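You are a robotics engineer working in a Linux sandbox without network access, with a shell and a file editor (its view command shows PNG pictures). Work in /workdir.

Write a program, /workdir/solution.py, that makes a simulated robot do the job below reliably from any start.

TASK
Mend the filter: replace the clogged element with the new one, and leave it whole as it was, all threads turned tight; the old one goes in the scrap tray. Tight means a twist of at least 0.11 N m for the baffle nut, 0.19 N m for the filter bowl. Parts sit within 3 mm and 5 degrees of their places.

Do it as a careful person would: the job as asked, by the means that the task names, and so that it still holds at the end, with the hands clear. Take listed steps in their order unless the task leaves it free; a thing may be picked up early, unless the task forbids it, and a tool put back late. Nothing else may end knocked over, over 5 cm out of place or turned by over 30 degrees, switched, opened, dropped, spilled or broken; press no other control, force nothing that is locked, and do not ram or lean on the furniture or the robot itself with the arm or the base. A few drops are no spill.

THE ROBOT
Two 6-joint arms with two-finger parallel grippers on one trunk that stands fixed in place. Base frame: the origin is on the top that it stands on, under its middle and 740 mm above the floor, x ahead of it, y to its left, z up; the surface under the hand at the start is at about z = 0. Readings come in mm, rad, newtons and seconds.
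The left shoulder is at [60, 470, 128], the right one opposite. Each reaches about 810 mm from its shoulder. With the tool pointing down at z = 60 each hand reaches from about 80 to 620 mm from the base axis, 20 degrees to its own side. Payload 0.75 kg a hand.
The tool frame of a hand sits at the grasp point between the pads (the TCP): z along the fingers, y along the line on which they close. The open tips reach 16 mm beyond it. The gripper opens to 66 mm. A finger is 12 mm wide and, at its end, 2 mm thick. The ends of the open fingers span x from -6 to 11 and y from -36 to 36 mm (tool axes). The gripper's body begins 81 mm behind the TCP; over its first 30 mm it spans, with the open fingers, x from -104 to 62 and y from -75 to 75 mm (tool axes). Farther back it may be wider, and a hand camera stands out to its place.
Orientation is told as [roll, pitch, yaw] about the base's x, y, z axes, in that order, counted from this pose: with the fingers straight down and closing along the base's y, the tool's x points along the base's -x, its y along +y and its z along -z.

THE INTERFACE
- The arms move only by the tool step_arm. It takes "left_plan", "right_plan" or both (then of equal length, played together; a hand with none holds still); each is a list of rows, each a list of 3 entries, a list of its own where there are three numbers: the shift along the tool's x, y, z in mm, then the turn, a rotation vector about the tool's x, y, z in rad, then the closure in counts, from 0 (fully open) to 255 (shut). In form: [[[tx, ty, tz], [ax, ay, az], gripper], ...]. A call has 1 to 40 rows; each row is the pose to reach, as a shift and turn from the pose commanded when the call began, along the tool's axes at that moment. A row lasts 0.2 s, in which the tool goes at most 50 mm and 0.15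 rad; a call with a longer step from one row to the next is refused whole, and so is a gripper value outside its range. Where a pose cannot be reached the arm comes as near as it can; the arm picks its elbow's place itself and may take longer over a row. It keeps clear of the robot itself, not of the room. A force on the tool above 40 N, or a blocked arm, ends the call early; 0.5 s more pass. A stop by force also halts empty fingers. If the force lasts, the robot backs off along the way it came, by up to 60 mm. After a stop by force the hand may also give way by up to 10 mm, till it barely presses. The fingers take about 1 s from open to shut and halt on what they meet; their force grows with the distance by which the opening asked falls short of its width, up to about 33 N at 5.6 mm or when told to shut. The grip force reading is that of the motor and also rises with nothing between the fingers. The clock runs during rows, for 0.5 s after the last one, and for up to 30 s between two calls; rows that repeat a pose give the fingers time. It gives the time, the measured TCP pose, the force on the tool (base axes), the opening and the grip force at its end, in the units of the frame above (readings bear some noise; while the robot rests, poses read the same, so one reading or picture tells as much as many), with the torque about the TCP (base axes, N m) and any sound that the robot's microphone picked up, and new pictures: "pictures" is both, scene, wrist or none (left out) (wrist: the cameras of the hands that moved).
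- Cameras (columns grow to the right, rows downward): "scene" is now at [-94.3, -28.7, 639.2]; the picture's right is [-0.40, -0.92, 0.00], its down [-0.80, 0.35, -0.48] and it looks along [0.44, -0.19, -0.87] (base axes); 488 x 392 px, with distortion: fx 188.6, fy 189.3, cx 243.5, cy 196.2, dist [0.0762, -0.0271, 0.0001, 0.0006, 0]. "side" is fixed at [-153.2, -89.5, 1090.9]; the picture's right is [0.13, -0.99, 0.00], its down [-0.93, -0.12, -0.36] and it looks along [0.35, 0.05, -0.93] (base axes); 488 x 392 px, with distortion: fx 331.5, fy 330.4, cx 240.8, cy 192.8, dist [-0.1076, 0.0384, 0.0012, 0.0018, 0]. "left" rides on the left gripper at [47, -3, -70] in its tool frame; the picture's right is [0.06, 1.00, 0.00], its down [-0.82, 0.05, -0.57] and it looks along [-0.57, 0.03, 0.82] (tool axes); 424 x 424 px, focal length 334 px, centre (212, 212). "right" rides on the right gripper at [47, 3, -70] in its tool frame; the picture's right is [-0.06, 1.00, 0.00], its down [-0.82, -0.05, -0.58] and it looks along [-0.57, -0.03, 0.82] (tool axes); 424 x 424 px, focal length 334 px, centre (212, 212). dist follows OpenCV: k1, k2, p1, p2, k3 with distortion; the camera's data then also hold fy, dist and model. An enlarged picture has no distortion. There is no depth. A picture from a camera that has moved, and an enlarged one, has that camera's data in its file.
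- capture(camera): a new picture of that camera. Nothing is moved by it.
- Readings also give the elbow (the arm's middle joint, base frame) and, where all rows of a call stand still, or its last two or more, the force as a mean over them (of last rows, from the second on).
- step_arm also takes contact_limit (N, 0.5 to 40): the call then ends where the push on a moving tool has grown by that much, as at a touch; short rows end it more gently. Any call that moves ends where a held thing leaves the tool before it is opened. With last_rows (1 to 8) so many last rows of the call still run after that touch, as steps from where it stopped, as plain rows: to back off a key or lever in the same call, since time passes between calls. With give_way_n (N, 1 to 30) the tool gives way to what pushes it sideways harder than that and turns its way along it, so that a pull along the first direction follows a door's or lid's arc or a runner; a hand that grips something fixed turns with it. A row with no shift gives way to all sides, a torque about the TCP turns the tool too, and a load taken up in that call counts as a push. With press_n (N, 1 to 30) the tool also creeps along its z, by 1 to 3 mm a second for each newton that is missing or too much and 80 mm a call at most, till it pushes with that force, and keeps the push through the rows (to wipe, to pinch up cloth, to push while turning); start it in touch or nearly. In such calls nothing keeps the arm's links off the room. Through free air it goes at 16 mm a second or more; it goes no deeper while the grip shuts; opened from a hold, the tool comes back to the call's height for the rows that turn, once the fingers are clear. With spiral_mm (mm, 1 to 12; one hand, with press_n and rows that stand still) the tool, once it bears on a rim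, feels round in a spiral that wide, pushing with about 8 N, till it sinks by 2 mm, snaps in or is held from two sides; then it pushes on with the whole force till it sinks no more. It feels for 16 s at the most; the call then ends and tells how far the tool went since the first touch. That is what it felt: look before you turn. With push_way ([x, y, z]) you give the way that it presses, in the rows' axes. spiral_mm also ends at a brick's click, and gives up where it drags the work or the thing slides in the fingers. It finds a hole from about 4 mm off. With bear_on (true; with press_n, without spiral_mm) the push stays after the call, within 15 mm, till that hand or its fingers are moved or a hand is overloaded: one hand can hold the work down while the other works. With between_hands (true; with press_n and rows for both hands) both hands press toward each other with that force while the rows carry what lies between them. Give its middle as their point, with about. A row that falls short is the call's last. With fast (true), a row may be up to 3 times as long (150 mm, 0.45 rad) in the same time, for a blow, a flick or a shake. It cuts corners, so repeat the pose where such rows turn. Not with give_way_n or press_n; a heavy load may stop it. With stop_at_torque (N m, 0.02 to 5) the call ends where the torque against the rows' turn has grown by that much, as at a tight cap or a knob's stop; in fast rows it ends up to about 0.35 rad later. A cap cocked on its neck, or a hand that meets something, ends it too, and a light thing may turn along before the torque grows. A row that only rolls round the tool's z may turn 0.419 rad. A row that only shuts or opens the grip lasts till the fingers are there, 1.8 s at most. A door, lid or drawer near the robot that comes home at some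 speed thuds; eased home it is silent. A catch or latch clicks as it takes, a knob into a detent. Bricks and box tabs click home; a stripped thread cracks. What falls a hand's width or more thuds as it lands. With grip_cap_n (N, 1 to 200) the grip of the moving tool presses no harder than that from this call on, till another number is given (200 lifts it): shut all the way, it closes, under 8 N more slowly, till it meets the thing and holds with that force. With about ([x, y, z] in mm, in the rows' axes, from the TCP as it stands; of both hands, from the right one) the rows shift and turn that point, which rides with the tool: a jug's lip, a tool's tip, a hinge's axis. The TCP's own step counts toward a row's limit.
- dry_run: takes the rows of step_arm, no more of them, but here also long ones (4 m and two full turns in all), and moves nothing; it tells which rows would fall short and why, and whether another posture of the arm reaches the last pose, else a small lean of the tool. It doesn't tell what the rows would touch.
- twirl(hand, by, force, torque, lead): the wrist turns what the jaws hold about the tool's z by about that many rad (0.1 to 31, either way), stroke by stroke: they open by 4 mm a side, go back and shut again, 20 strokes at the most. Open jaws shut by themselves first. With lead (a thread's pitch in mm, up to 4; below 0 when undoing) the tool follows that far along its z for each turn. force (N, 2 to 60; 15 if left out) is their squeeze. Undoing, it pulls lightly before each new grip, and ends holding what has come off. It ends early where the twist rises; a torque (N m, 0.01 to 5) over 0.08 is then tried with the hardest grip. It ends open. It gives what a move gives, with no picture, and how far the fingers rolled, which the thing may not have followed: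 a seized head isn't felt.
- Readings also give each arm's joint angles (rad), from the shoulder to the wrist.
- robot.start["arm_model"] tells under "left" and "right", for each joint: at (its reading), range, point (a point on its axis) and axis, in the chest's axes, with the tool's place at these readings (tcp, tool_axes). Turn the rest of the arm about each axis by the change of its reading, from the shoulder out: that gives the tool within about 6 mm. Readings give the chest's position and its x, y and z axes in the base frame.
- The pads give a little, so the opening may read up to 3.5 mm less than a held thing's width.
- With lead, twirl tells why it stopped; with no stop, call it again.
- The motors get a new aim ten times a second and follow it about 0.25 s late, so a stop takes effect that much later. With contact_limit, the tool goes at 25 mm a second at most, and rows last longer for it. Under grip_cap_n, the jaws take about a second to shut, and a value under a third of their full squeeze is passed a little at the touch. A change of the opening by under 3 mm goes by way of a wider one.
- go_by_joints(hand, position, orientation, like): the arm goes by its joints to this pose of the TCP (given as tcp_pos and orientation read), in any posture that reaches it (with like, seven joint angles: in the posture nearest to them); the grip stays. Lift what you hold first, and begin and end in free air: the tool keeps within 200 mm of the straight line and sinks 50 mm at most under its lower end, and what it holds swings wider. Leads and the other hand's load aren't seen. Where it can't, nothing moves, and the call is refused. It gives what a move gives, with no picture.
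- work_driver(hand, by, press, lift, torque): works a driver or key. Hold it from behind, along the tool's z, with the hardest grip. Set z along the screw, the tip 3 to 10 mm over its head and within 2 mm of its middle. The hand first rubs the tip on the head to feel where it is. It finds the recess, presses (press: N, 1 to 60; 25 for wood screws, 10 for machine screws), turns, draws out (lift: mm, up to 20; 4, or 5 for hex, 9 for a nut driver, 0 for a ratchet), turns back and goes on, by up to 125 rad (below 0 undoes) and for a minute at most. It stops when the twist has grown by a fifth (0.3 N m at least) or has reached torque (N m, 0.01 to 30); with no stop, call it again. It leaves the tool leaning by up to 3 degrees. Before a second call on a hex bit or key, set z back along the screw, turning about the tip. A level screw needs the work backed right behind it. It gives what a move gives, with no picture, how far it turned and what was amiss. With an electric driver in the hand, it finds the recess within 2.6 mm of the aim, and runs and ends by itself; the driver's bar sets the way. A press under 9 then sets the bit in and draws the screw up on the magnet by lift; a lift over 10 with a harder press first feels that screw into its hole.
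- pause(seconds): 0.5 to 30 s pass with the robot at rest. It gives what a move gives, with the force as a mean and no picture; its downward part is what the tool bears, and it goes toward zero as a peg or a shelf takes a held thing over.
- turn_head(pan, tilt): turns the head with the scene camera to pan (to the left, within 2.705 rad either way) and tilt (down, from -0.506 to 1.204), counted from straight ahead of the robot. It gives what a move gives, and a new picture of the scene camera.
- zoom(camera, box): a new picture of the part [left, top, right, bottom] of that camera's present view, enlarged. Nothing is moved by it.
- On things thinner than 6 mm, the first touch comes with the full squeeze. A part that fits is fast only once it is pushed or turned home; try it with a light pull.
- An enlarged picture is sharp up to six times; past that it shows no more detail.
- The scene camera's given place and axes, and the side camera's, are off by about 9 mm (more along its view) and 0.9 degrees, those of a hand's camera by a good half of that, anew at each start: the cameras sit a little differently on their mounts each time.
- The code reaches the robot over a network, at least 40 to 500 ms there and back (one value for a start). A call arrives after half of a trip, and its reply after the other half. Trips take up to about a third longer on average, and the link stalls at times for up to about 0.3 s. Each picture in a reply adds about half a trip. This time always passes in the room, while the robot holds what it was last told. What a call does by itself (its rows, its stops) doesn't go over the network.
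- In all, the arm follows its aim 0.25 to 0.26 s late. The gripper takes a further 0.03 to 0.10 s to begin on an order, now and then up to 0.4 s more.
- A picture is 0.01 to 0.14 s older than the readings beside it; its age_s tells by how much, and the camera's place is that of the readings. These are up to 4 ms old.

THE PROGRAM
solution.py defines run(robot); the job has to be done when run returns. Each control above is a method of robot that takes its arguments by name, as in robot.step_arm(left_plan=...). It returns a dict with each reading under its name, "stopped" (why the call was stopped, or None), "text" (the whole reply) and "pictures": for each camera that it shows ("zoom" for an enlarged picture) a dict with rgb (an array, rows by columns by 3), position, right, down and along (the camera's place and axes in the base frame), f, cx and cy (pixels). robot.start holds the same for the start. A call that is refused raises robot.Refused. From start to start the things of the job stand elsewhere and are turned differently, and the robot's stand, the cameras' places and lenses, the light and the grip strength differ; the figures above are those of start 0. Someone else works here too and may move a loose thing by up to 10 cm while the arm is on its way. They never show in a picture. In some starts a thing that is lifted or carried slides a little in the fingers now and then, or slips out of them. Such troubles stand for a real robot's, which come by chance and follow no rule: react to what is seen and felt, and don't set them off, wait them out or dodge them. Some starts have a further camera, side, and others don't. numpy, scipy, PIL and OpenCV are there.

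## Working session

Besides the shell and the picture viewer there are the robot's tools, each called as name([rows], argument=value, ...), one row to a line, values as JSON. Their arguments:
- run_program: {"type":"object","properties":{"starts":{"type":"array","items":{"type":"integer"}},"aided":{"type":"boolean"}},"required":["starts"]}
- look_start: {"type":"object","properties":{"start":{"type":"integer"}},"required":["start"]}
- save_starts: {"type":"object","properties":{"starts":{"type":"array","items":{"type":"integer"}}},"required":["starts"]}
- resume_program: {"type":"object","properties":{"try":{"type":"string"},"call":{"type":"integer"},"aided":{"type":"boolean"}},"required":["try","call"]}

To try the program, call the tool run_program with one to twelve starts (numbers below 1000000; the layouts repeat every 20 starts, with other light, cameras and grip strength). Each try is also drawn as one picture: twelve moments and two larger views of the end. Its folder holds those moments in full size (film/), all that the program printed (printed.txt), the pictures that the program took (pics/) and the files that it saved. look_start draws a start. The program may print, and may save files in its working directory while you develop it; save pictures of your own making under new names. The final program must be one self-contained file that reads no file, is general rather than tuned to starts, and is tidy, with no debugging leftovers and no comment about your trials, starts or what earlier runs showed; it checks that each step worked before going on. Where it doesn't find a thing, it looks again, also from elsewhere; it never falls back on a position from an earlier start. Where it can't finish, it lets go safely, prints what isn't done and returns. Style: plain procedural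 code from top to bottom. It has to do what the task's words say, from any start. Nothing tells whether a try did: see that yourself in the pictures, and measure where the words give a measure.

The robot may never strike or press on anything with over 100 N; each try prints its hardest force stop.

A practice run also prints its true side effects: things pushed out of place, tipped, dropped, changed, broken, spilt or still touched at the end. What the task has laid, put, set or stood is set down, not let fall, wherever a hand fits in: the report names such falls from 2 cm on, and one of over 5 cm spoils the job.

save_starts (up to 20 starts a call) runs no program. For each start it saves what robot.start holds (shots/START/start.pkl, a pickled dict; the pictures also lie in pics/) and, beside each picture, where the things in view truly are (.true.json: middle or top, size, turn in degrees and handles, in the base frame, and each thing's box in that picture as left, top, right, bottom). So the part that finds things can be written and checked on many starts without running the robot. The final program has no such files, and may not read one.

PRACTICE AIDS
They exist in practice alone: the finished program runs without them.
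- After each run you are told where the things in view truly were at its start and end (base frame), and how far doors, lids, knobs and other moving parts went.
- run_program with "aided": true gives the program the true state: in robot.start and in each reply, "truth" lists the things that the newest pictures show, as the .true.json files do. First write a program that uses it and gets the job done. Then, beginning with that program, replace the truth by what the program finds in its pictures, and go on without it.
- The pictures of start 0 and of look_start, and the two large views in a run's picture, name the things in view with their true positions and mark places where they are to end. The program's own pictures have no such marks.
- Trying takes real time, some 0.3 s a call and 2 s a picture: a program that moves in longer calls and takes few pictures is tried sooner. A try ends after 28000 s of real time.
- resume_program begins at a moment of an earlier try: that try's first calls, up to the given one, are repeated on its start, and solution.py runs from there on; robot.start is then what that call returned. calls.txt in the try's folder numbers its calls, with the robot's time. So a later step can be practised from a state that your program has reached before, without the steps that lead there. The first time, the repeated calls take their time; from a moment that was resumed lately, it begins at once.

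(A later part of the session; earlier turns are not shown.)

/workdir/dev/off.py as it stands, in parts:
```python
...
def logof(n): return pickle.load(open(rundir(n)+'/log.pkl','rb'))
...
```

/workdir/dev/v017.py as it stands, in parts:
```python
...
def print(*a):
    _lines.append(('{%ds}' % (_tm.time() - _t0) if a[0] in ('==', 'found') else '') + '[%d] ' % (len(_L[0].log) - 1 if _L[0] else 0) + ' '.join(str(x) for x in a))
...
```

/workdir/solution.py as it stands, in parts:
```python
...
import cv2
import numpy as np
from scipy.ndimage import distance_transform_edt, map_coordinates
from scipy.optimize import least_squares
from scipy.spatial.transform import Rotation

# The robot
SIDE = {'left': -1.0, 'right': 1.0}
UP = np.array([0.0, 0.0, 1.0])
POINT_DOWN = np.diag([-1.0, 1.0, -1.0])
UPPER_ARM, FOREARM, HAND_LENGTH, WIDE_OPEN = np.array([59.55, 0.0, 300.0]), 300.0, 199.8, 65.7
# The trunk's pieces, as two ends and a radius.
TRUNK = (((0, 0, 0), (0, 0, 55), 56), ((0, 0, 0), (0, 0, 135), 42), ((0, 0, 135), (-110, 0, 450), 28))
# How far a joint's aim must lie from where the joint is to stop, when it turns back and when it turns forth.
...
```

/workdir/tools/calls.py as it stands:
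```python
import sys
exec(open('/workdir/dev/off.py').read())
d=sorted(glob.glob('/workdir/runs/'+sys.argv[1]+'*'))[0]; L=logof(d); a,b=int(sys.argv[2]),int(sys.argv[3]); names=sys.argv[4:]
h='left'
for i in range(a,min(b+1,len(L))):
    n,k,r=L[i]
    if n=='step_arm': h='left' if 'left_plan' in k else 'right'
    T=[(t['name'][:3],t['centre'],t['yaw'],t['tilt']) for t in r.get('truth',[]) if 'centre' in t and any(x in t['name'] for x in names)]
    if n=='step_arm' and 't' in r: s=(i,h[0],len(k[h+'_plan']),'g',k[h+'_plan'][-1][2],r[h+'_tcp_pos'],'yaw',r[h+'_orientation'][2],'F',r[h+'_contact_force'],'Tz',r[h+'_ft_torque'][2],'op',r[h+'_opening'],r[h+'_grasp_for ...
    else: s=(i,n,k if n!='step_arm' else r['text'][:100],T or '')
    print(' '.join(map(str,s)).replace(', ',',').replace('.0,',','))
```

run_program(starts=[484,485,486,487,488,489,490,491,492,493,494,495], aided=false)

```text
start 484: the program ran to its end; ended at 1155 s after 558 calls; force stops 0; side effects: none; picture: runs/035_start484/film.png
truly, at the start (base frame, mm): new element middle [243.0, 206.0, 18.0], turned 44.0 degrees; baffle nut middle [164.0, 0.0, 102.0], turned -90.0 degrees; filter bowl middle [164.0, 0.0, 97.0], turned -90.0 degrees; clogged element middle [164.0, 0.0, 76.0], turned -90.0 degrees; scrap tray top [189.0, -168.0, 4.0], turned -62.0 degrees; leaflet middle [435.0, -88.0, 133.0], turned -103.0 degrees; scrap tray middle [189.0, -168.0, 15.0], turned -62.0 degrees
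truly, at the end (base frame, mm): new element middle [164.0, 0.0, 76.0], turned 23.0 degrees; baffle nut middle [164.0, 0.0, 102.0], turned 169.0 degrees; filter bowl middle [164.0, 0.0, 97.0], turned 147.0 degrees; clogged element middle [193.0, -169.0, 22.0], turned -101.0 degrees; scrap tray top [189.0, -168.0, 4.0], turned -62.0 degrees; leaflet holder middle [479.0, 540.0, 107.0], turned -90.0 degrees; scrap tray middle [189.0, -168.0, 15.0], turned -62.0 degrees; leaflet middle [435.0, -88.0, 133.0], turned -103.0 degrees
The filter is mended.

start 485: the program ran to its end; ended at 1021 s after 514 calls; force stops 0; side effects: none; picture: runs/035_start485/film.png
truly, at the start (base frame, mm): new element middle [103.0, 216.0, 18.0], turned 40.0 degrees; baffle nut middle [214.0, 50.0, 102.0], turned -90.0 degrees; filter bowl middle [214.0, 50.0, 97.0], turned -90.0 degrees; clogged element middle [214.0, 50.0, 76.0], turned -90.0 degrees; scrap tray top [175.0, -211.0, 4.0], turned -117.0 degrees; leaflet middle [391.0, 152.0, 133.0], turned -91.0 degrees; scrap tray middle [175.0, -211.0, 15.0], turned -117.0 degrees
truly, at the end (base frame, mm): new element middle [214.0, 50.0, 76.0], turned 52.0 degrees; baffle nut middle [214.0, 50.0, 102.0], turned -119.0 degrees; filter bowl middle [214.0, 50.0, 97.0], turned -140.0 degrees; clogged element middle [180.0, -212.0, 22.0], turned -115.0 degrees; scrap tray top [175.0, -211.0, 4.0], turned -117.0 degrees; leaflet holder middle [529.0, 590.0, 107.0], turned -90.0 degrees; leaflet middle [391.0, 152.0, 133.0], turned -91.0 degrees; scrap tray middle [175.0, -211.0, 15.0], turned -117.0 degrees
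The filter is mended.

start 486: the program ran to its end; ended at 1102 s after 499 calls; force stops 0; side effects: none; picture: runs/035_start486/film.png
truly, at the start (base frame, mm): new element middle [236.0, 188.0, 18.0], turned -132.0 degrees; baffle nut middle [164.0, 100.0, 102.0], turned -90.0 degrees; filter bowl middle [164.0, 100.0, 97.0], turned -90.0 degrees; clogged element middle [164.0, 100.0, 76.0], turned -90.0 degrees; scrap tray top [203.0, -96.0, 4.0], turned -102.0 degrees; leaflet middle [478.0, 28.0, 133.0], turned -88.0 degrees; leaflet holder middle [479.0, 640.0, 107.0], turned -90.0 degrees
truly, at the end (base frame, mm): new element middle [164.0, 100.0, 76.0], turned -131.0 degrees; baffle nut middle [164.0, 100.0, 102.0], turned -56.0 degrees; filter bowl middle [164.0, 100.0, 97.0], turned -65.0 degrees; clogged element middle [205.0, -94.0, 22.0], turned -100.0 degrees; scrap tray top [203.0, -96.0, 4.0], turned -102.0 degrees; leaflet holder middle [479.0, 640.0, 107.0], turned -90.0 degrees
Mishap: the baffle nut is no longer at [263. 325.   0.].
The filter is mended.

start 487: the program ran to its end; ended at 1027 s after 506 calls; force stops 0; side effects: none; picture: runs/035_start487/film.png
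truly, at the start (base frame, mm): new element middle [215.0, 288.0, 18.0], turned 112.0 degrees; baffle nut middle [214.0, 50.0, 102.0], turned -90.0 degrees; filter bowl middle [214.0, 50.0, 97.0], turned -90.0 degrees; clogged element middle [214.0, 50.0, 76.0], turned -90.0 degrees; scrap tray top [216.0, -198.0, 4.0], turned -91.0 degrees; leaflet middle [412.0, 125.0, 133.0], turned -94.0 degrees; scrap tray middle [216.0, -198.0, 15.0], turned -91.0 degrees
truly, at the end (base frame, mm): new element middle [214.0, 50.0, 76.0], turned 92.0 degrees; baffle nut middle [214.0, 50.0, 102.0], turned -93.0 degrees; filter bowl middle [214.0, 50.0, 97.0], turned -63.0 degrees; clogged element middle [214.0, -196.0, 22.0], turned -103.0 degrees; scrap tray top [216.0, -198.0, 4.0], turned -91.0 degrees; leaflet holder middle [529.0, 590.0, 107.0], turned -90.0 degrees; scrap tray middle [216.0, -198.0, 15.0], turned -91.0 degrees; leaflet middle [412.0, 125.0, 133.0], turned -94.0 degrees
The filter is mended.

start 488: the program ran to its end; ended at 998 s after 503 calls; force stops 0; side effects: none; picture: runs/035_start488/film.png
truly, at the start (base frame, mm): new element middle [269.0, 251.0, 18.0], turned 131.0 degrees; baffle nut middle [214.0, 50.0, 102.0], turned -90.0 degrees; filter bowl middle [214.0, 50.0, 97.0], turned -90.0 degrees; clogged element middle [214.0, 50.0, 76.0], turned -90.0 degrees; scrap tray top [227.0, -111.0, 4.0], turned -94.0 degrees; leaflet middle [453.0, 89.0, 133.0], turned -104.0 degrees
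truly, at the end (base frame, mm): new element middle [214.0, 50.0, 76.0], turned 106.0 degrees; baffle nut middle [214.0, 50.0, 102.0], turned -50.0 degrees; filter bowl middle [214.0, 50.0, 97.0], turned -100.0 degrees; clogged element middle [217.0, -114.0, 22.0], turned -97.0 degrees; scrap tray top [227.0, -111.0, 4.0], turned -94.0 degrees; leaflet holder middle [529.0, 590.0, 107.0], turned -90.0 degrees; leaflet middle [453.0, 89.0, 133.0], turned -104.0 degrees
The filter is mended.

start 489: the program ran to its end; ended at 1039 s after 522 calls; force stops 0; side effects: none; picture: runs/035_start489/film.png
truly, at the start (base frame, mm): new element middle [332.0, 8.0, 18.0], turned 41.0 degrees; baffle nut middle [264.0, 0.0, 102.0], turned -90.0 degrees; filter bowl middle [264.0, 0.0, 97.0], turned -90.0 degrees; clogged element middle [264.0, 0.0, 76.0], turned -90.0 degrees; scrap tray top [357.0, -202.0, 4.0], turned -85.0 degrees; scrap tray middle [357.0, -202.0, 15.0], turned -85.0 degrees; leaflet middle [538.0, 133.0, 133.0], turned -77.0 degrees
truly, at the end (base frame, mm): new element middle [264.0, 0.0, 76.0], turned 121.0 degrees; baffle nut middle [264.0, 0.0, 102.0], turned -165.0 degrees; filter bowl middle [264.0, 0.0, 97.0], turned 105.0 degrees; clogged element middle [359.0, -203.0, 22.0], turned -116.0 degrees; scrap tray top [357.0, -202.0, 4.0], turned -85.0 degrees; scrap tray middle [357.0, -202.0, 15.0], turned -85.0 degrees; leaflet holder middle [579.0, 540.0, 107.0], turned -90.0 degrees
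The filter is mended.

start 490: the program ran to its end; ended at 1072 s after 525 calls; force stops 0; side effects: none; picture: runs/035_start490/film.png
truly, at the start (base frame, mm): new element middle [98.0, -11.0, 18.0], turned -76.0 degrees; baffle nut middle [214.0, 50.0, 102.0], turned -90.0 degrees; filter bowl middle [214.0, 50.0, 97.0], turned -90.0 degrees; clogged element middle [214.0, 50.0, 76.0], turned -90.0 degrees; scrap tray top [214.0, -124.0, 4.0], turned -122.0 degrees; scrap tray middle [214.0, -124.0, 15.0], turned -122.0 degrees; leaflet middle [476.0, 144.0, 133.0], turned -102.0 degrees
truly, at the end (base frame, mm): new element middle [214.0, 50.0, 76.0], turned -27.0 degrees; baffle nut middle [214.0, 50.0, 102.0], turned -74.0 degrees; filter bowl middle [214.0, 50.0, 97.0], turned -59.0 degrees; clogged element middle [216.0, -123.0, 22.0], turned -98.0 degrees; scrap tray top [214.0, -124.0, 4.0], turned -122.0 degrees; leaflet holder middle [529.0, 590.0, 107.0], turned -90.0 degrees; leaflet middle [476.0, 144.0, 133.0], turned -102.0 degrees; scrap tray middle [214.0, -124.0, 15.0], turned -122.0 degrees
Mishap: the baffle nut is no longer at [ 60. 153.   0.].
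The filter is mended.

start 491: the program ran to its end; ended at 1083 s after 507 calls; force stops 0; side effects: none; picture: runs/035_start491/film.png
truly, at the start (base frame, mm): new element middle [223.0, 170.0, 18.0], turned -97.0 degrees; baffle nut middle [164.0, 50.0, 102.0], turned -90.0 degrees; filter bowl middle [164.0, 50.0, 97.0], turned -90.0 degrees; clogged element middle [164.0, 50.0, 76.0], turned -90.0 degrees; scrap tray top [261.0, -206.0, 4.0], turned -88.0 degrees; leaflet middle [443.0, 90.0, 133.0], turned -91.0 degrees; scrap tray middle [261.0, -206.0, 15.0], turned -88.0 degrees
truly, at the end (base frame, mm): new element middle [164.0, 50.0, 76.0], turned -112.0 degrees; baffle nut middle [164.0, 50.0, 102.0], turned -91.0 degrees; filter bowl middle [164.0, 50.0, 97.0], turned -118.0 degrees; clogged element middle [260.0, -207.0, 22.0], turned -116.0 degrees; scrap tray top [261.0, -206.0, 4.0], turned -88.0 degrees; leaflet holder middle [479.0, 590.0, 107.0], turned -90.0 degrees; scrap tray middle [261.0, -206.0, 15.0], turned -88.0 degrees
The filter is mended.

start 492: the program ran to its end; ended at 1192 s after 574 calls; force stops 0; side effects: none; picture: runs/035_start492/film.png
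truly, at the start (base frame, mm): new element middle [102.0, 50.0, 18.0], turned 33.0 degrees; baffle nut middle [214.0, 100.0, 102.0], turned -90.0 degrees; filter bowl middle [214.0, 100.0, 97.0], turned -90.0 degrees; clogged element middle [214.0, 100.0, 76.0], turned -90.0 degrees; scrap tray top [189.0, -96.0, 4.0], turned -93.0 degrees; leaflet middle [435.0, -6.0, 133.0], turned -94.0 degrees; scrap tray middle [189.0, -96.0, 15.0], turned -93.0 degrees
truly, at the end (base frame, mm): new element middle [214.0, 100.0, 76.0], turned -19.0 degrees; baffle nut middle [214.0, 100.0, 102.0], turned -53.0 degrees; filter bowl middle [214.0, 100.0, 97.0], turned 40.0 degrees; clogged element middle [188.0, -104.0, 22.0], turned -96.0 degrees; scrap tray top [189.0, -95.0, 4.0], turned -93.0 degrees; leaflet holder middle [529.0, 640.0, 107.0], turned -90.0 degrees
Mishap: the filter bowl slipped out of the fingers at [ 81. 183.  86.].
The filter is mended.

start 493: the program ran to its end; ended at 1150 s after 515 calls; force stops 0; side effects: none; picture: runs/035_start493/film.png
truly, at the start (base frame, mm): new element middle [184.0, 29.0, 18.0], turned -113.0 degrees; baffle nut middle [164.0, -50.0, 102.0], turned -90.0 degrees; filter bowl middle [164.0, -50.0, 97.0], turned -90.0 degrees; clogged element middle [164.0, -50.0, 76.0], turned -90.0 degrees; scrap tray top [155.0, -203.0, 4.0], turned -83.0 degrees; leaflet holder middle [479.0, 490.0, 107.0], turned -90.0 degrees; scrap tray middle [155.0, -203.0, 15.0], turned -83.0 degrees
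truly, at the end (base frame, mm): new element middle [164.0, -50.0, 76.0], turned -100.0 degrees; baffle nut middle [164.0, -50.0, 102.0], turned -165.0 degrees; filter bowl middle [164.0, -50.0, 97.0], turned 115.0 degrees; clogged element middle [158.0, -202.0, 22.0], turned -95.0 degrees; scrap tray top [155.0, -203.0, 4.0], turned -83.0 degrees; leaflet holder middle [479.0, 490.0, 107.0], turned -90.0 degrees; scrap tray middle [155.0, -203.0, 15.0], turned -83.0 degrees; leaflet middle [373.0, 49.0, 133.0], turned -101.0 degrees
The filter is mended.

start 494: the program ran to its end; ended at 1149 s after 504 calls; force stops 0; side effects: none; picture: runs/035_start494/film.png
truly, at the start (base frame, mm): new element middle [120.0, 171.0, 18.0], turned 155.0 degrees; baffle nut middle [214.0, 50.0, 102.0], turned -90.0 degrees; filter bowl middle [214.0, 50.0, 97.0], turned -90.0 degrees; clogged element middle [214.0, 50.0, 76.0], turned -90.0 degrees; scrap tray top [145.0, -203.0, 4.0], turned -89.0 degrees; leaflet middle [388.0, -10.0, 133.0], turned -92.0 degrees; scrap tray middle [145.0, -203.0, 15.0], turned -89.0 degrees
truly, at the end (base frame, mm): new element middle [214.0, 50.0, 76.0], turned 163.0 degrees; baffle nut middle [214.0, 50.0, 102.0], turned -108.0 degrees; filter bowl middle [214.0, 50.0, 97.0], turned -89.0 degrees; clogged element middle [144.0, -202.0, 22.0], turned -94.0 degrees; scrap tray top [145.0, -203.0, 4.0], turned -89.0 degrees; leaflet holder middle [529.0, 590.0, 107.0], turned -90.0 degrees; scrap tray middle [145.0, -203.0, 15.0], turned -89.0 degrees
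The filter is mended.

start 495: the program ran to its end; ended at 1088 s after 524 calls; force stops 0; side effects: none; picture: runs/035_start495/film.png
truly, at the start (base frame, mm): new element middle [343.0, -41.0, 18.0], turned -132.0 degrees; baffle nut middle [314.0, 50.0, 102.0], turned -90.0 degrees; filter bowl middle [314.0, 50.0, 97.0], turned -90.0 degrees; clogged element middle [314.0, 50.0, 76.0], turned -90.0 degrees; scrap tray top [223.0, -119.0, 4.0], turned -109.0 degrees; scrap tray middle [223.0, -119.0, 15.0], turned -109.0 degrees; leaflet middle [546.0, 68.0, 133.0], turned -79.0 degrees
truly, at the end (base frame, mm): new element middle [314.0, 50.0, 76.0], turned -125.0 degrees; baffle nut middle [314.0, 50.0, 102.0], turned -37.0 degrees; filter bowl middle [314.0, 50.0, 97.0], turned -108.0 degrees; clogged element middle [220.0, -122.0, 22.0], turned -89.0 degrees; scrap tray top [223.0, -118.0, 4.0], turned -109.0 degrees; scrap tray middle [223.0, -118.0, 15.0], turned -109.0 degrees
The filter is mended.
```

run_program(starts=[496,497,498,499,500,501,502,503,516,519,520,521], aided=false)

```text
start 496: the program ran to its end; ended at 1131 s after 503 calls; force stops 0; side effects: none; picture: runs/036_start496/film.png
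truly, at the start (base frame, mm): new element middle [140.0, 172.0, 18.0], turned 130.0 degrees; baffle nut middle [264.0, 100.0, 102.0], turned -90.0 degrees; filter bowl middle [264.0, 100.0, 97.0], turned -90.0 degrees; clogged element middle [264.0, 100.0, 76.0], turned -90.0 degrees; scrap tray top [251.0, -139.0, 4.0], turned -69.0 degrees; leaflet middle [532.0, 125.0, 133.0], turned -93.0 degrees
truly, at the end (base frame, mm): new element middle [264.0, 100.0, 76.0], turned 143.0 degrees; baffle nut middle [264.0, 100.0, 102.0], turned -78.0 degrees; filter bowl middle [264.0, 100.0, 97.0], turned -60.0 degrees; clogged element middle [251.0, -141.0, 22.0], turned -107.0 degrees; scrap tray top [251.0, -139.0, 4.0], turned -69.0 degrees; scrap tray middle [251.0, -139.0, 15.0], turned -69.0 degrees; leaflet holder middle [579.0, 640.0, 107.0], turned -90.0 degrees
The filter is mended.

start 497: the program ran to its end; ended at 1094 s after 500 calls; force stops 0; side effects: none; picture: runs/036_start497/film.png
truly, at the start (base frame, mm): new element middle [228.0, 137.0, 18.0], turned 126.0 degrees; baffle nut middle [214.0, 50.0, 102.0], turned -90.0 degrees; filter bowl middle [214.0, 50.0, 97.0], turned -90.0 degrees; clogged element middle [214.0, 50.0, 76.0], turned -90.0 degrees; scrap tray top [204.0, -157.0, 4.0], turned -121.0 degrees; scrap tray middle [204.0, -157.0, 15.0], turned -121.0 degrees; leaflet middle [512.0, 15.0, 133.0], turned -91.0 degrees
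truly, at the end (base frame, mm): new element middle [214.0, 50.0, 76.0], turned 121.0 degrees; baffle nut middle [214.0, 50.0, 102.0], turned -59.0 degrees; filter bowl middle [214.0, 50.0, 97.0], turned -116.0 degrees; clogged element middle [203.0, -153.0, 22.0], turned -97.0 degrees; scrap tray top [204.0, -157.0, 4.0], turned -121.0 degrees; leaflet holder middle [529.0, 590.0, 107.0], turned -90.0 degrees; scrap tray middle [204.0, -157.0, 15.0], turned -121.0 degrees
The filter is mended.

start 498: the program ran to its end; ended at 1073 s after 569 calls; force stops 0; side effects: none; picture: runs/036_start498/film.png
truly, at the start (base frame, mm): new element middle [225.0, 200.0, 18.0], turned -154.0 degrees; baffle nut middle [264.0, 100.0, 102.0], turned -90.0 degrees; filter bowl middle [264.0, 100.0, 97.0], turned -90.0 degrees; clogged element middle [264.0, 100.0, 76.0], turned -90.0 degrees; scrap tray top [137.0, -101.0, 4.0], turned -118.0 degrees; leaflet middle [456.0, 30.0, 133.0], turned -87.0 degrees; leaflet holder middle [579.0, 640.0, 107.0], turned -90.0 degrees
truly, at the end (base frame, mm): new element middle [264.0, 100.0, 76.0], turned -165.0 degrees; baffle nut middle [264.0, 100.0, 102.0], turned -35.0 degrees; filter bowl middle [264.0, 100.0, 97.0], turned -68.0 degrees; clogged element middle [141.0, -98.0, 22.0], turned -83.0 degrees; scrap tray top [137.0, -101.0, 4.0], turned -117.0 degrees; leaflet holder middle [579.0, 640.0, 107.0], turned -90.0 degrees
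Mishap: the new element is no longer at [225. 193.   0.].
The filter is mended.

start 499: the program ran to its end; ended at 1251 s after 518 calls; force stops 0; side effects: none; picture: runs/036_start499/film.png
truly, at the start (base frame, mm): new element middle [176.0, 140.0, 18.0], turned 46.0 degrees; baffle nut middle [164.0, 0.0, 102.0], turned -90.0 degrees; filter bowl middle [164.0, 0.0, 97.0], turned -90.0 degrees; clogged element middle [164.0, 0.0, 76.0], turned -90.0 degrees; scrap tray top [115.0, -166.0, 4.0], turned -68.0 degrees; leaflet middle [354.0, -32.0, 133.0], turned -95.0 degrees; scrap tray middle [115.0, -166.0, 15.0], turned -68.0 degrees
truly, at the end (base frame, mm): new element middle [164.0, 0.0, 76.0], turned 38.0 degrees; baffle nut middle [164.0, 0.0, 102.0], turned -85.0 degrees; filter bowl middle [164.0, 0.0, 97.0], turned -124.0 degrees; clogged element middle [113.0, -163.0, 22.0], turned -87.0 degrees; scrap tray top [115.0, -166.0, 4.0], turned -68.0 degrees; leaflet holder middle [479.0, 540.0, 107.0], turned -90.0 degrees; scrap tray middle [115.0, -166.0, 15.0], turned -68.0 degrees
The filter is mended.

start 500: the program ran to its end; ended at 1032 s after 559 calls; force stops 0; side effects: none; picture: runs/036_start500/film.png
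truly, at the start (base frame, mm): new element middle [55.0, -61.0, 18.0], turned -86.0 degrees; baffle nut middle [164.0, 0.0, 102.0], turned -90.0 degrees; filter bowl middle [164.0, 0.0, 97.0], turned -90.0 degrees; clogged element middle [164.0, 0.0, 76.0], turned -90.0 degrees; scrap tray top [156.0, -215.0, 4.0], turned -65.0 degrees; leaflet holder middle [479.0, 540.0, 107.0], turned -90.0 degrees; scrap tray middle [156.0, -215.0, 15.0], turned -65.0 degrees
truly, at the end (base frame, mm): new element middle [164.0, 0.0, 76.0], turned -117.0 degrees; baffle nut middle [164.0, 0.0, 102.0], turned -33.0 degrees; filter bowl middle [164.0, 0.0, 97.0], turned -64.0 degrees; clogged element middle [151.0, -214.0, 22.0], turned -97.0 degrees; scrap tray top [156.0, -215.0, 4.0], turned -65.0 degrees; leaflet holder middle [479.0, 540.0, 107.0], turned -90.0 degrees; scrap tray middle [156.0, -215.0, 15.0], turned -65.0 degrees
The filter is mended.

start 501: the program ran to its end; ended at 1302 s after 559 calls; force stops 0; side effects: none; picture: runs/036_start501/film.png
truly, at the start (base frame, mm): new element middle [120.0, 47.0, 18.0], turned -176.0 degrees; baffle nut middle [214.0, 0.0, 102.0], turned -90.0 degrees; filter bowl middle [214.0, 0.0, 97.0], turned -90.0 degrees; clogged element middle [214.0, 0.0, 76.0], turned -90.0 degrees; scrap tray top [202.0, -191.0, 4.0], turned -102.0 degrees; leaflet middle [454.0, 4.0, 133.0], turned -92.0 degrees; scrap tray middle [202.0, -191.0, 15.0], turned -102.0 degrees
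truly, at the end (base frame, mm): new element middle [214.0, 0.0, 76.0], turned 116.0 degrees; baffle nut middle [214.0, 0.0, 102.0], turned -61.0 degrees; filter bowl middle [214.0, 0.0, 97.0], turned -114.0 degrees; clogged element middle [208.0, -196.0, 22.0], turned -102.0 degrees; scrap tray top [202.0, -191.0, 4.0], turned -102.0 degrees; leaflet holder middle [529.0, 540.0, 107.0], turned -90.0 degrees; scrap tray middle [202.0, -191.0, 15.0], turned -102.0 degrees
Mishap: the new element is no longer at [133.  48.   0.].
The filter is mended.

start 502: the program ran to its end; ended at 1191 s after 530 calls; force stops 0; side effects: none; picture: runs/036_start502/film.png
truly, at the start (base frame, mm): new element middle [282.0, 200.0, 18.0], turned 68.0 degrees; baffle nut middle [314.0, 0.0, 102.0], turned -90.0 degrees; filter bowl middle [314.0, 0.0, 97.0], turned -90.0 degrees; clogged element middle [314.0, 0.0, 76.0], turned -90.0 degrees; scrap tray top [199.0, -111.0, 4.0], turned -84.0 degrees; scrap tray middle [199.0, -111.0, 15.0], turned -84.0 degrees; leaflet middle [502.0, 47.0, 133.0], turned -96.0 degrees
truly, at the end (base frame, mm): new element middle [314.0, 0.0, 76.0], turned 57.0 degrees; baffle nut middle [314.0, 0.0, 102.0], turned -170.0 degrees; filter bowl middle [314.0, 0.0, 97.0], turned 166.0 degrees; clogged element middle [198.0, -114.0, 22.0], turned -83.0 degrees; scrap tray top [199.0, -111.0, 4.0], turned -84.0 degrees; scrap tray middle [199.0, -111.0, 15.0], turned -84.0 degrees; leaflet holder middle [629.0, 540.0, 107.0], turned -90.0 degrees
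The filter is mended.

start 503: the program ran to its end; ended at 1106 s after 542 calls; force stops 0; side effects: none; picture: runs/036_start503/film.png
truly, at the start (base frame, mm): new element middle [258.0, -80.0, 18.0], turned 20.0 degrees; baffle nut middle [264.0, 0.0, 102.0], turned -90.0 degrees; filter bowl middle [264.0, 0.0, 97.0], turned -90.0 degrees; clogged element middle [264.0, 0.0, 76.0], turned -90.0 degrees; scrap tray top [157.0, -151.0, 4.0], turned -101.0 degrees; leaflet holder middle [579.0, 540.0, 107.0], turned -90.0 degrees; scrap tray middle [157.0, -151.0, 15.0], turned -101.0 degrees; leaflet middle [492.0, 115.0, 133.0], turned -92.0 degrees
truly, at the end (base frame, mm): new element middle [264.0, 0.0, 76.0], turned -11.0 degrees; baffle nut middle [264.0, 0.0, 102.0], turned -37.0 degrees; filter bowl middle [264.0, 0.0, 97.0], turned -126.0 degrees; clogged element middle [157.0, -155.0, 22.0], turned -83.0 degrees; scrap tray top [157.0, -150.0, 4.0], turned -101.0 degrees; leaflet holder middle [579.0, 540.0, 107.0], turned -90.0 degrees; scrap tray middle [157.0, -150.0, 15.0], turned -101.0 degrees; leaflet middle [492.0, 115.0, 133.0], turned -92.0 degrees
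The filter is mended.

start 516: the program ran to its end; ended at 978 s after 486 calls; force stops 0; side effects: none; picture: runs/036_start516/film.png
truly, at the start (base frame, mm): new element middle [140.0, 172.0, 18.0], turned 130.0 degrees; baffle nut middle [264.0, 100.0, 102.0], turned -90.0 degrees; filter bowl middle [264.0, 100.0, 97.0], turned -90.0 degrees; clogged element middle [264.0, 100.0, 76.0], turned -90.0 degrees; scrap tray top [251.0, -139.0, 4.0], turned -69.0 degrees; leaflet middle [532.0, 125.0, 133.0], turned -93.0 degrees
truly, at the end (base frame, mm): new element middle [264.0, 100.0, 76.0], turned 143.0 degrees; baffle nut middle [264.0, 100.0, 102.0], turned -46.0 degrees; filter bowl middle [264.0, 100.0, 97.0], turned -112.0 degrees; clogged element middle [248.0, -147.0, 22.0], turned -102.0 degrees; scrap tray top [251.0, -139.0, 4.0], turned -69.0 degrees; scrap tray middle [251.0, -139.0, 15.0], turned -69.0 degrees; leaflet holder middle [579.0, 640.0, 107.0], turned -90.0 degrees
The filter is mended.

start 519: the program ran to its end; ended at 1060 s after 492 calls; force stops 0; side effects: none; picture: runs/036_start519/film.png
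truly, at the start (base frame, mm): new element middle [176.0, 140.0, 18.0], turned 46.0 degrees; baffle nut middle [164.0, 0.0, 102.0], turned -90.0 degrees; filter bowl middle [164.0, 0.0, 97.0], turned -90.0 degrees; clogged element middle [164.0, 0.0, 76.0], turned -90.0 degrees; scrap tray top [115.0, -166.0, 4.0], turned -68.0 degrees; leaflet middle [354.0, -32.0, 133.0], turned -95.0 degrees; scrap tray middle [115.0, -166.0, 15.0], turned -68.0 degrees
truly, at the end (base frame, mm): new element middle [164.0, 0.0, 76.0], turned 39.0 degrees; baffle nut middle [164.0, 0.0, 102.0], turned -72.0 degrees; filter bowl middle [164.0, 0.0, 97.0], turned -121.0 degrees; clogged element middle [116.0, -161.0, 22.0], turned -87.0 degrees; scrap tray top [115.0, -166.0, 4.0], turned -68.0 degrees; leaflet holder middle [479.0, 540.0, 107.0], turned -90.0 degrees; scrap tray middle [115.0, -166.0, 15.0], turned -68.0 degrees
The filter is mended.

start 520: the program ran to its end; ended at 1096 s after 526 calls; force stops 0; side effects: none; picture: runs/036_start520/film.png
truly, at the start (base frame, mm): new element middle [55.0, -61.0, 18.0], turned -86.0 degrees; baffle nut middle [164.0, 0.0, 102.0], turned -90.0 degrees; filter bowl middle [164.0, 0.0, 97.0], turned -90.0 degrees; clogged element middle [164.0, 0.0, 76.0], turned -90.0 degrees; scrap tray top [156.0, -215.0, 4.0], turned -65.0 degrees; leaflet holder middle [479.0, 540.0, 107.0], turned -90.0 degrees; scrap tray middle [156.0, -215.0, 15.0], turned -65.0 degrees
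truly, at the end (base frame, mm): new element middle [164.0, 0.0, 76.0], turned -116.0 degrees; baffle nut middle [164.0, 0.0, 102.0], turned -60.0 degrees; filter bowl middle [164.0, 0.0, 97.0], turned -67.0 degrees; clogged element middle [151.0, -209.0, 22.0], turned -97.0 degrees; scrap tray top [157.0, -215.0, 4.0], turned -65.0 degrees; leaflet holder middle [479.0, 540.0, 107.0], turned -90.0 degrees; scrap tray middle [157.0, -215.0, 15.0], turned -65.0 degrees
The filter is mended.

start 521: the program ran to its end; ended at 1095 s after 536 calls; force stops 1, the hardest at 42 N; side effects: none; picture: runs/036_start521/film.png
truly, at the start (base frame, mm): new element middle [120.0, 47.0, 18.0], turned -176.0 degrees; baffle nut middle [214.0, 0.0, 102.0], turned -90.0 degrees; filter bowl middle [214.0, 0.0, 97.0], turned -90.0 degrees; clogged element middle [214.0, 0.0, 76.0], turned -90.0 degrees; scrap tray top [202.0, -191.0, 4.0], turned -102.0 degrees; leaflet middle [454.0, 4.0, 133.0], turned -92.0 degrees; scrap tray middle [202.0, -191.0, 15.0], turned -102.0 degrees
truly, at the end (base frame, mm): new element middle [214.0, 0.0, 76.0], turned 172.0 degrees; baffle nut middle [214.0, 0.0, 102.0], turned 110.0 degrees; filter bowl middle [214.0, 0.0, 97.0], turned 40.0 degrees; clogged element middle [205.0, -196.0, 22.0], turned -100.0 degrees; scrap tray top [202.0, -191.0, 4.0], turned -102.0 degrees; leaflet holder middle [529.0, 540.0, 107.0], turned -90.0 degrees; scrap tray middle [202.0, -191.0, 15.0], turned -102.0 degrees
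Mishap: the filter bowl slipped out of the fingers at [219.   9. 194.].
Mishap: stopped in row 15 (left hand): the force on the tool passed its limit at 42 N (the readings are from after the stop); the commanded pose is now the measured one.
The filter is mended.
```

```bash
cd /workdir; md5sum solution.py
```

```text
15273c178a2ff3a701236c5d4ceb7b26  solution.py
```

```bash
cd /workdir; sed -n 88,135p runs/036_start521/calls.txt | awk '{printf "%s:%.1f%s ", $1, $2-t, ($4=="step_arm"?"":"("$4")"); t=$2}'; echo; grep -n -A6 "bowl slipped" runs/0{16,20,21,25,26,28}*/out.txt | grep -v "==\|restate\|bow \|grasp\|load" | cut -c6-170 | head -40
```

```text
88:167.3 89:1.0 90:1.0 91:5.5 92:1.5 93:5.4 94:1.1 95:1.0 96:1.0 97:5.4 98:1.8 99:5.4 100:1.0 101:1.1 102:1.0 103:5.4 104:1.8 105:5.4 106:1.0 107:4.4 108:3.1 109:0.9(go_by_joints) 110:5.4 111:0.8 112:1.6 113:1.5 114:0.1(capture) 115:1.2 116:1.0 117:1.7 118:3.7 119:2.1 120:2.3 121:0.8(go_by_joints) 122:3.5 123:0.8 124:1.8 125:1.5 126:0.1(capture) 127:1.2 128:1.0 129:1.5 130:5.5 131:1.0 132:4.1 133:3.4 134:1.0 135:0.1(capture) 
016_start13/out.txt:70:[455] Mishap: the filter bowl slipped out of the fingers.
016_start13/out.txt-73-[467] scan filter bowl False ['0.49 err [-1.   3.2 -0.5] tilt 0']
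016_start13/out.txt-75-[470] see filter bowl 0.50 [   4.99 -181.6     0.  ] err [-1.6  1.8 -0.5] tilt 0
016_start13/out.txt-76-[472] see filter bowl 0.47 [   4.99 -181.35    0.  ] err [-1.6  2.1 -0.5] tilt 0

016_start13/out.txt:242:[641] Mishap: the filter bowl slipped out of the fingers.
016_start13/out.txt-244-[642]    >> ['stops so far: 1, the hardest at 40 N']
016_start13/out.txt-246-[643]    >> ['stops so far: 1, the hardest at 40 N']
016_start13/out.txt-247-[644]    >> ['stops so far: 1, the hardest at 40 N']
016_start13/out.txt-248-[645]    >> ['stops so far: 1, the hardest at 40 N']

021_start215/out.txt:67:[456] Mishap: the filter bowl slipped out of the fingers.
021_start215/out.txt-70-{880s}[487] found filter bowl ['0.42'] err [-145.8 -436.5    2.6] tilt 93
021_start215/out.txt-72-[492] see filter bowl 0.25 [ 245.09 -176.24   20.47] err [-119.2 -408.5    1.3] tilt 93
021_start215/out.txt-73-[494] see filter bowl 0.24 [ 255.24 -172.69    9.64] err [-116.4 -407.    -0. ] tilt 93

021_start218/out.txt:14:[103] Mishap: the filter bowl slipped out of the fingers.
021_start218/out.txt-17-[110] see filter bowl 0.41 [244.45 100.9   55.25] err [-0.1  0.1  0.8] tilt 0
021_start218/out.txt-18-[114]    >> ['stopped in row 16 (left hand): the held thing left the tool; the commanded pose is now the measured one']
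021_start218/out.txt-19-[114] Mishap: stopped in row 16 (left hand): the held thing left the tool; the commanded pose is now the measured one.

026_start414/out.txt:66:[470] Mishap: the filter bowl slipped out of the fingers at [223. 260. 176.].
026_start414/out.txt-69-{691s}[493] found filter bowl ['0.56', '0.54', '0.37'] 
026_start414/out.txt-71-[497] see filter bowl 0.46 [232.15 280.47  23.98] 
026_start414/out.txt-72-[501] see filter bowl 0.52 [233.01 283.72  26.69] 

026_start414/out.txt:75:[505] Mishap: the filter bowl slipped out of the fingers at [258. 333.  91.].
026_start414/out.txt-78-{764s}[529] found filter bowl ['0.56', '0.56', '0.36'] 
026_start414/out.txt-80-[533] see filter bowl 0.46 [282.63 261.7   27.55] 
026_start414/out.txt-81-[535] see filter bowl 0.55 [282.4  260.82  26.61] 

026_start419/out.txt:15:[120] Mishap: the filter bowl slipped out of the fingers at [ 28. 155.  86.].
026_start419/out.txt-18-{169s}[142] found filter bowl ['0.53'] 
026_start419/out.txt-20-[146] plain 0.30
026_start419/out.txt-21-[146] see filter bowl 0.28 [ 91.09 145.73  22.99] 

026_start419/out.txt:38:[234] Mishap: the filter bowl slipped out of the fingers at [ 278. -385.   87.].
026_start419/out.txt-41-{731s}[256] found filter bowl ['0.54'] 
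026_start419/out.txt-43-[260] see filter bowl 0.32 [ 338.94 -382.91   41.48] 
026_start419/out.txt-44-[262] plain 0.25
```

```bash
cd /workdir && python tools/calls.py 021_start218 99 128 bowl | grep -v capture | cut -c1-210; python - <<'EOF'
exec(open('/workdir/dev/off.py').read())
L=logof((21,218)); plan=L[114][1]['left_plan']
open('solution.py','w').write('''import numpy as np
from scipy.spatial.transform import Rotation as Ro
PLAN=%r
def run(robot):
    p0,R0=np.zeros(3),np.eye(3)
    for k,(p,v,g) in enumerate(PLAN):
        p,R=np.array(p),Ro.from_rotvec(v).as_matrix()
        r=robot.step_arm(left_plan=[[(R0.T@(p-p0)).tolist(),Ro.from_matrix(R0.T@R).as_rotvec().tolist(),g]],pictures='wrist'); p0,R0=p,R
        T=[(t['centre'],t['yaw'],t['tilt']) for t in r.get('truth',[]) if 'bowl' in t['name'] and 'centre' in t]
        print(str((k+1,r['t'],list(r['left_tcp_pos']),r['left_orientation'][2],list(r['left_contact_force']),r['left_ft_torque'][2],r['left_opening'],r['left_grasp_force'],T,(r['stopped'] or '')[28:70])).replace(' ',''))
        if r['stopped']: break
''' % (plan,))
EOF
```

```text
99 l 24 g 3 [268,105.4,108.3] yaw 2.562 F [0.8,-1.6,0.9] Tz 0.02 op 65.1 0.1  [('fil',[264,100,102.0],149,0)]
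100 l 1 g 255 [269.1,105.9,107.9] yaw 2.564 F [1.4,-1.4,2.1] Tz 0.01 op 50.1 28.1  [('fil',[264,100,102.0],148,0)]
101 l 24 g 255 [267,107.6,108.5] yaw -0.916 F [-1.4,-0.3,0.8] Tz -0.01 op 50.1 27.9  [('fil',[264,100,103.0],-51,0)]
102 l 2 g 255 [266.5,108.5,111.5] yaw -0.915 F [0,0.4,-4.1] Tz 0.01 op 50.1 27.8  [('fil',[264,101,106.0],-51,1)]
103 l 12 g 255 [267.1,107.5,189.1] yaw -0.913 F [1.7,-2.7,1.5] Tz -0.02 op 0.0 21.3 stopped in row 11 (left hand): the held thing left the tool; [('fil',[264,100,103.0],-48,0)]
104 l 1 g 0 [267.2,108.1,187.3] yaw -0.913 F [1.9,-2.7,1.4] Tz 0.01 op 65.4 0.1  [('fil',[264,100,103.0],-48,0)]
105 go_by_joints {'hand': 'left','position': [267.20000000000005,108.09999999999998,187.3],'orientation': [0.0119999999999999,0.05899999999999994,-0.9129999999999999],'like': [1.052,0.243,0,1.389,-0.003,1.571,0
106 l 24 g 0 [268.1,106.9,172.3] yaw 2.575 F [3.2,-3.8,0.4] Tz -0.01 op 65.4 0.0  [('fil',[264,100,103.0],-48,0)]
107 l 1 g 3 [268,107,172.4] yaw 2.575 F [2.3,-2.9,0.0] Tz 0.02 op 65.4 0.0  [('fil',[264,100,103.0],-48,0)]
108 l 5 g 3 [267,106.8,136.4] yaw 2.566 F [-0.2,-1,2.8] Tz 0.01 op 65.4 0.1  [('fil',[264,100,103.0],-48,0)]
109 l 4 g 3 [267.2,106.4,112.2] yaw 2.564 F [0.4,-0.1,1.2] Tz -0.02 op 65.4 0.0  [('fil',[264,100,103.0],-48,0)]
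111 l 1 g 3 [267.1,106.6,111.7] yaw 2.564 F [0,-0.9,2.0] Tz -0.04 op 65.4 0.1  [('fil',[264,100,103.0],-48,0)]
112 l 2 g 3 [268.3,106.7,108.6] yaw 2.575 F [0.1,-1.6,2.1] Tz 0.0 op 65.4 0.1  [('fil',[264,100,103.0],-48,0)]
113 l 1 g 255 [268,106.6,108.3] yaw 2.567 F [0.5,-0.5,9.5] Tz -0.01 op 48.5 27.6  [('fil',[264,100,103.0],-48,0)]
114 l 24 g 255 [303.1,133.4,109.3] yaw -1.975 F [0.5,-2.6,0.7] Tz -0.04 op 0.0 18.2 stopped in row 16 (left hand): the held thing left the tool; [('fil',[264,100,102.0],-124,0)]
115 l 1 g 0 [303.3,134.8,109.0] yaw -1.977 F [2.6,-2.6,0.0] Tz -0.05 op 66.3 0.0  [('fil',[264,100,102.0],-115,0)]
116 l 8 g 0 [302.3,135.2,180.5] yaw -1.984 F [0.3,-0.3,-2.9] Tz -0.01 op 66.3 0.1  [('fil',[264,100,102.0],-115,0)]
117 go_by_joints {'hand': 'left','position': [302.3,135.20000000000002,180.5000000000001],'orientation': [-0.016000000000000014,0.06499999999999995,-1.983999999999999],'like': [0.967,0.222,0,1.442,-0.047,1.527,
118 l 15 g 0 [267.4,105.4,176.6] yaw 2.569 F [-2.5,4.5,-2.1] Tz 0.01 op 66.3 0.2  [('fil',[264,100,102.0],-115,0)]
119 l 1 g 3 [267.3,105.2,176.6] yaw 2.567 F [-1.1,3,-0.2] Tz 0.0 op 66.3 0.0  [('fil',[264,100,102.0],-115,0)]
120 l 6 g 3 [268.4,107.7,137.5] yaw 2.565 F [0.8,-0.6,2.1] Tz -0.03 op 66.3 0.1  [('fil',[264,100,102.0],-115,0)]
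121 l 4 g 3 [269.3,106.9,112.3] yaw 2.565 F [0.1,-0.6,2.1] Tz -0.02 op 66.3 0.1  [('fil',[264,100,102.0],-115,0)]
123 l 1 g 3 [269.1,107.1,111.9] yaw 2.565 F [0.3,-0.6,2.1] Tz -0.04 op 66.3 0.0  [('fil',[264,100,102.0],-115,0)]
124 l 2 g 3 [269,106.5,109.2] yaw 2.567 F [0.7,-0.8,2.4] Tz 0.0 op 66.3 0.0  [('fil',[264,100,102.0],-115,0)]
125 l 2 g 3 [267.3,106.3,108.2] yaw 2.568 F [1.3,-1.5,1.2] Tz 0.02 op 66.3 0.0  [('fil',[264,100,102.0],-115,0)]
126 l 1 g 255 [267.6,106.7,107.0] yaw 2.569 F [1.3,-2.4,5.3] Tz -0.05 op 49.5 28.3  [('fil',[264,100,102.0],-115,0)]
127 l 24 g 255 [267.2,106.8,108.5] yaw -0.918 F [-2.4,3.2,-2.3] Tz -0.03 op 49.5 28.0  [('fil',[264,100,104.0],45,0)]
128 l 2 g 255 [267.2,107.6,110.2] yaw -0.916 F [1.6,-0.7,-4.3] Tz 0.02 op 49.5 27.8  [('fil',[263,101,106.0],45,1)]
```

resume_program(try="021_start218", call=113, aided=true)

```text
start 218: the program ran to its end; ended at 285 s after 24 calls; force stops 0; side effects: af bowl is still touched; picture: runs/037_start218/film.png
truly, at the start (base frame, mm): new element middle [225.0, 200.0, 18.0], turned -154.0 degrees; baffle nut middle [264.0, 100.0, 102.0], turned -90.0 degrees; filter bowl middle [264.0, 100.0, 97.0], turned -90.0 degrees; clogged element middle [264.0, 100.0, 76.0], turned -90.0 degrees; scrap tray top [137.0, -101.0, 4.0], turned -118.0 degrees; leaflet middle [456.0, 30.0, 133.0], turned -87.0 degrees; scrap tray middle [137.0, -101.0, 15.0], turned -118.0 degrees
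truly, at the end (base frame, mm): new element middle [225.0, 200.0, 18.0], turned -154.0 degrees; baffle nut middle [264.0, 100.0, 102.0], turned -90.0 degrees; filter bowl middle [266.0, 98.0, 104.0], turned 91.0 degrees; clogged element middle [264.0, 100.0, 76.0], turned -90.0 degrees; scrap tray top [137.0, -101.0, 4.0], turned -118.0 degrees; leaflet middle [456.0, 30.0, 133.0], turned -87.0 degrees; scrap tray middle [137.0, -101.0, 15.0], turned -118.0 degrees
(1,258.3,[267.9,106.5,108.4],2.613,[0.8,0.5,1.8],-0.63,48.6,27.5,[([264.0,100.0,103.0],-46.0,0)],'')
(2,259.4,[268.8,106.0,108.3],2.707,[2.8,-1.2,0.6],-0.82,49.3,27.9,[([264.0,100.0,103.0],-46.0,0)],'')
(3,260.5,[272.4,105.7,108.3],2.878,[5.3,-4.0,2.6],-0.47,49.1,28.1,[([264.0,100.0,103.0],-46.0,0)],'')
(4,261.7,[274.8,106.3,108.3],2.979,[8.1,-6.1,-4.7],-0.71,48.0,26.2,[([264.0,100.0,103.0],-46.0,0)],'')
(5,262.8,[274.4,107.6,108.5],-3.101,[3.8,-2.2,1.2],-0.01,47.8,25.9,[([263.0,100.0,103.0],-34.0,0)],'')
(6,263.9,[274.2,108.4,108.7],-2.976,[1.6,-0.5,-0.9],-0.02,47.8,26.5,[([263.0,100.0,103.0],-27.0,0)],'')
(7,265.1,[274.1,108.8,108.6],-2.864,[3.6,0.3,1.9],-0.06,47.8,26.1,[([264.0,99.0,103.0],-20.0,0)],'')
(8,266.2,[274.1,109.3,108.6],-2.744,[2.1,1.4,1.6],-0.07,47.8,26.2,[([264.0,99.0,103.0],-14.0,0)],'')
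(9,267.4,[273.8,110.1,108.7],-2.621,[2.1,2.0,4.1],-0.07,47.8,26.9,[([264.0,99.0,103.0],-6.0,1)],'')
(10,268.5,[273.2,110.8,109.0],-2.496,[1.0,2.6,2.1],-0.01,47.8,26.0,[([264.0,99.0,103.0],1.0,1)],'')
(11,269.7,[272.9,111.2,109.0],-2.382,[1.5,4.2,6.3],-0.11,47.8,25.7,[([264.0,99.0,103.0],7.0,1)],'')
(12,270.9,[272.5,111.7,108.8],-2.264,[-0.7,6.0,6.9],-0.15,47.8,25.9,[([264.0,99.0,103.0],14.0,1)],'')
(13,272.2,[271.5,112.1,109.1],-2.14,[-0.7,6.1,7.4],-0.11,47.8,26.6,[([264.0,99.0,103.0],21.0,1)],'')
(14,273.4,[270.8,112.6,109.0],-2.021,[-2.5,6.2,9.4],-0.13,47.8,25.8,[([264.0,99.0,103.0],28.0,1)],'')
(15,274.5,[270.2,112.5,108.9],-1.902,[-2.1,6.0,10.0],-0.11,47.8,26.5,[([264.0,99.0,103.0],35.0,1)],'')
(16,275.6,[269.0,112.3,109.1],-1.782,[-3.1,6.1,10.2],-0.11,47.8,25.7,[([264.0,98.0,103.0],42.0,2)],'')
(17,276.8,[268.0,112.1,109.3],-1.653,[-4.3,9.0,5.9],-0.07,47.8,25.9,[([264.0,98.0,103.0],49.0,2)],'')
(18,277.9,[267.6,112.1,109.6],-1.541,[-3.1,7.2,9.0],-0.09,47.8,26.9,[([265.0,98.0,103.0],55.0,3)],'')
(19,279.0,[267.0,111.5,109.5],-1.415,[-2.8,6.1,10.6],-0.1,47.8,25.9,[([265.0,97.0,104.0],63.0,3)],'')
(20,280.2,[266.4,111.3,109.6],-1.295,[-2.6,4.8,10.7],-0.1,47.8,26.3,[([265.0,97.0,104.0],70.0,3)],'')
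(21,281.4,[265.8,110.9,109.5],-1.171,[-3.3,6.2,7.7],-0.04,47.6,25.5,[([265.0,97.0,104.0],77.0,4)],'')
(22,282.6,[265.1,110.6,109.6],-1.047,[-3.1,6.1,5.8],-0.01,47.6,25.8,[([266.0,98.0,104.0],84.0,4)],'')
(23,283.7,[264.7,110.2,109.6],-0.92,[-2.7,3.7,0.3],-0.04,47.6,26.1,[([266.0,98.0,104.0],91.0,4)],'')
(24,284.8,[264.7,110.2,109.6],-0.916,[-4.4,5.7,0.0],-0.01,47.6,25.8,[([266.0,98.0,104.0],91.0,4)],'')
```

```bash
cd /workdir && cp keep/solution_035_clean.py solution.py
```

```text
(no output)
```

```bash
cd /workdir; cat > solution.py <<'EOF'
def run(robot):
    def do(rows, **kw):
        r=robot.step_arm(left_plan=rows,pictures='wrist',**kw)
        T=[(t['centre'],t['yaw'],t['tilt']) for t in r.get('truth',[]) if 'bowl' in t['name'] and 'centre' in t]
        print(str((list(r['left_tcp_pos']),r['left_orientation'][2],list(r['left_contact_force']),r['left_ft_torque'][2],r['left_opening'],T,(r['stopped'] or '')[:70])).replace(' ',''))
    do([[[0,0,-7],[0,0,0],255]]*2)
    do([[[0,0,-4],[0,0,0],255]]*2)
    do([[[0,0,-4],[0,0,0],255]]*2)
    for k in range(5): do([[[0,0,0],[0,0,-0.06],255]]*2)
EOF
```

```text
(no output)
```

resume_program(try="021_start218", call=113, aided=true)

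```text
start 218: the program ran to its end; ended at 268 s after 8 calls; force stops 0; side effects: af bowl is still touched; picture: runs/038_start218/film.png
truly, at the start (base frame, mm): new element middle [225.0, 200.0, 18.0], turned -154.0 degrees; baffle nut middle [264.0, 100.0, 102.0], turned -90.0 degrees; filter bowl middle [264.0, 100.0, 97.0], turned -90.0 degrees; clogged element middle [264.0, 100.0, 76.0], turned -90.0 degrees; scrap tray top [137.0, -101.0, 4.0], turned -118.0 degrees; leaflet middle [456.0, 30.0, 133.0], turned -87.0 degrees; scrap tray middle [137.0, -101.0, 15.0], turned -118.0 degrees
truly, at the end (base frame, mm): new element middle [225.0, 200.0, 18.0], turned -154.0 degrees; baffle nut middle [264.0, 100.0, 102.0], turned -90.0 degrees; filter bowl middle [263.0, 102.0, 109.0], turned -31.0 degrees; clogged element middle [264.0, 100.0, 76.0], turned -90.0 degrees; scrap tray top [137.0, -101.0, 4.0], turned -118.0 degrees; leaflet middle [456.0, 30.0, 133.0], turned -87.0 degrees; scrap tray middle [137.0, -101.0, 15.0], turned -118.0 degrees
([267.8,106.8,108.5],2.567,[0.6,-1.5,-1.9],-0.01,48.6,[([264.0,100.0,103.0],-48.0,0)],'')
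([267.7,107.2,110.8],2.569,[1.1,-1.5,-1.2],0.02,48.6,[([264.0,101.0,105.0],-48.0,0)],'')
([266.6,109.1,112.7],2.569,[-0.5,0.4,-2.1],-0.01,48.6,[([263.0,103.0,107.0],-48.0,1)],'')
([266.4,109.3,113.1],2.628,[0.0,1.5,-2.9],-0.03,48.6,[([262.0,103.0,107.0],-45.0,1)],'')
([266.6,108.8,113.3],2.684,[-2.1,1.2,-2.0],-0.04,48.6,[([262.0,103.0,108.0],-41.0,1)],'')
([266.7,108.6,113.6],2.745,[1.7,0.0,-2.3],0.03,48.6,[([262.0,102.0,108.0],-38.0,1)],'')
([266.9,108.6,114.1],2.805,[0.8,-0.1,-2.9],-0.01,48.6,[([263.0,102.0,108.0],-35.0,1)],'')
([266.9,108.5,114.3],2.867,[0.3,-1.0,-2.4],0.0,48.6,[([263.0,102.0,109.0],-31.0,1)],'')
```

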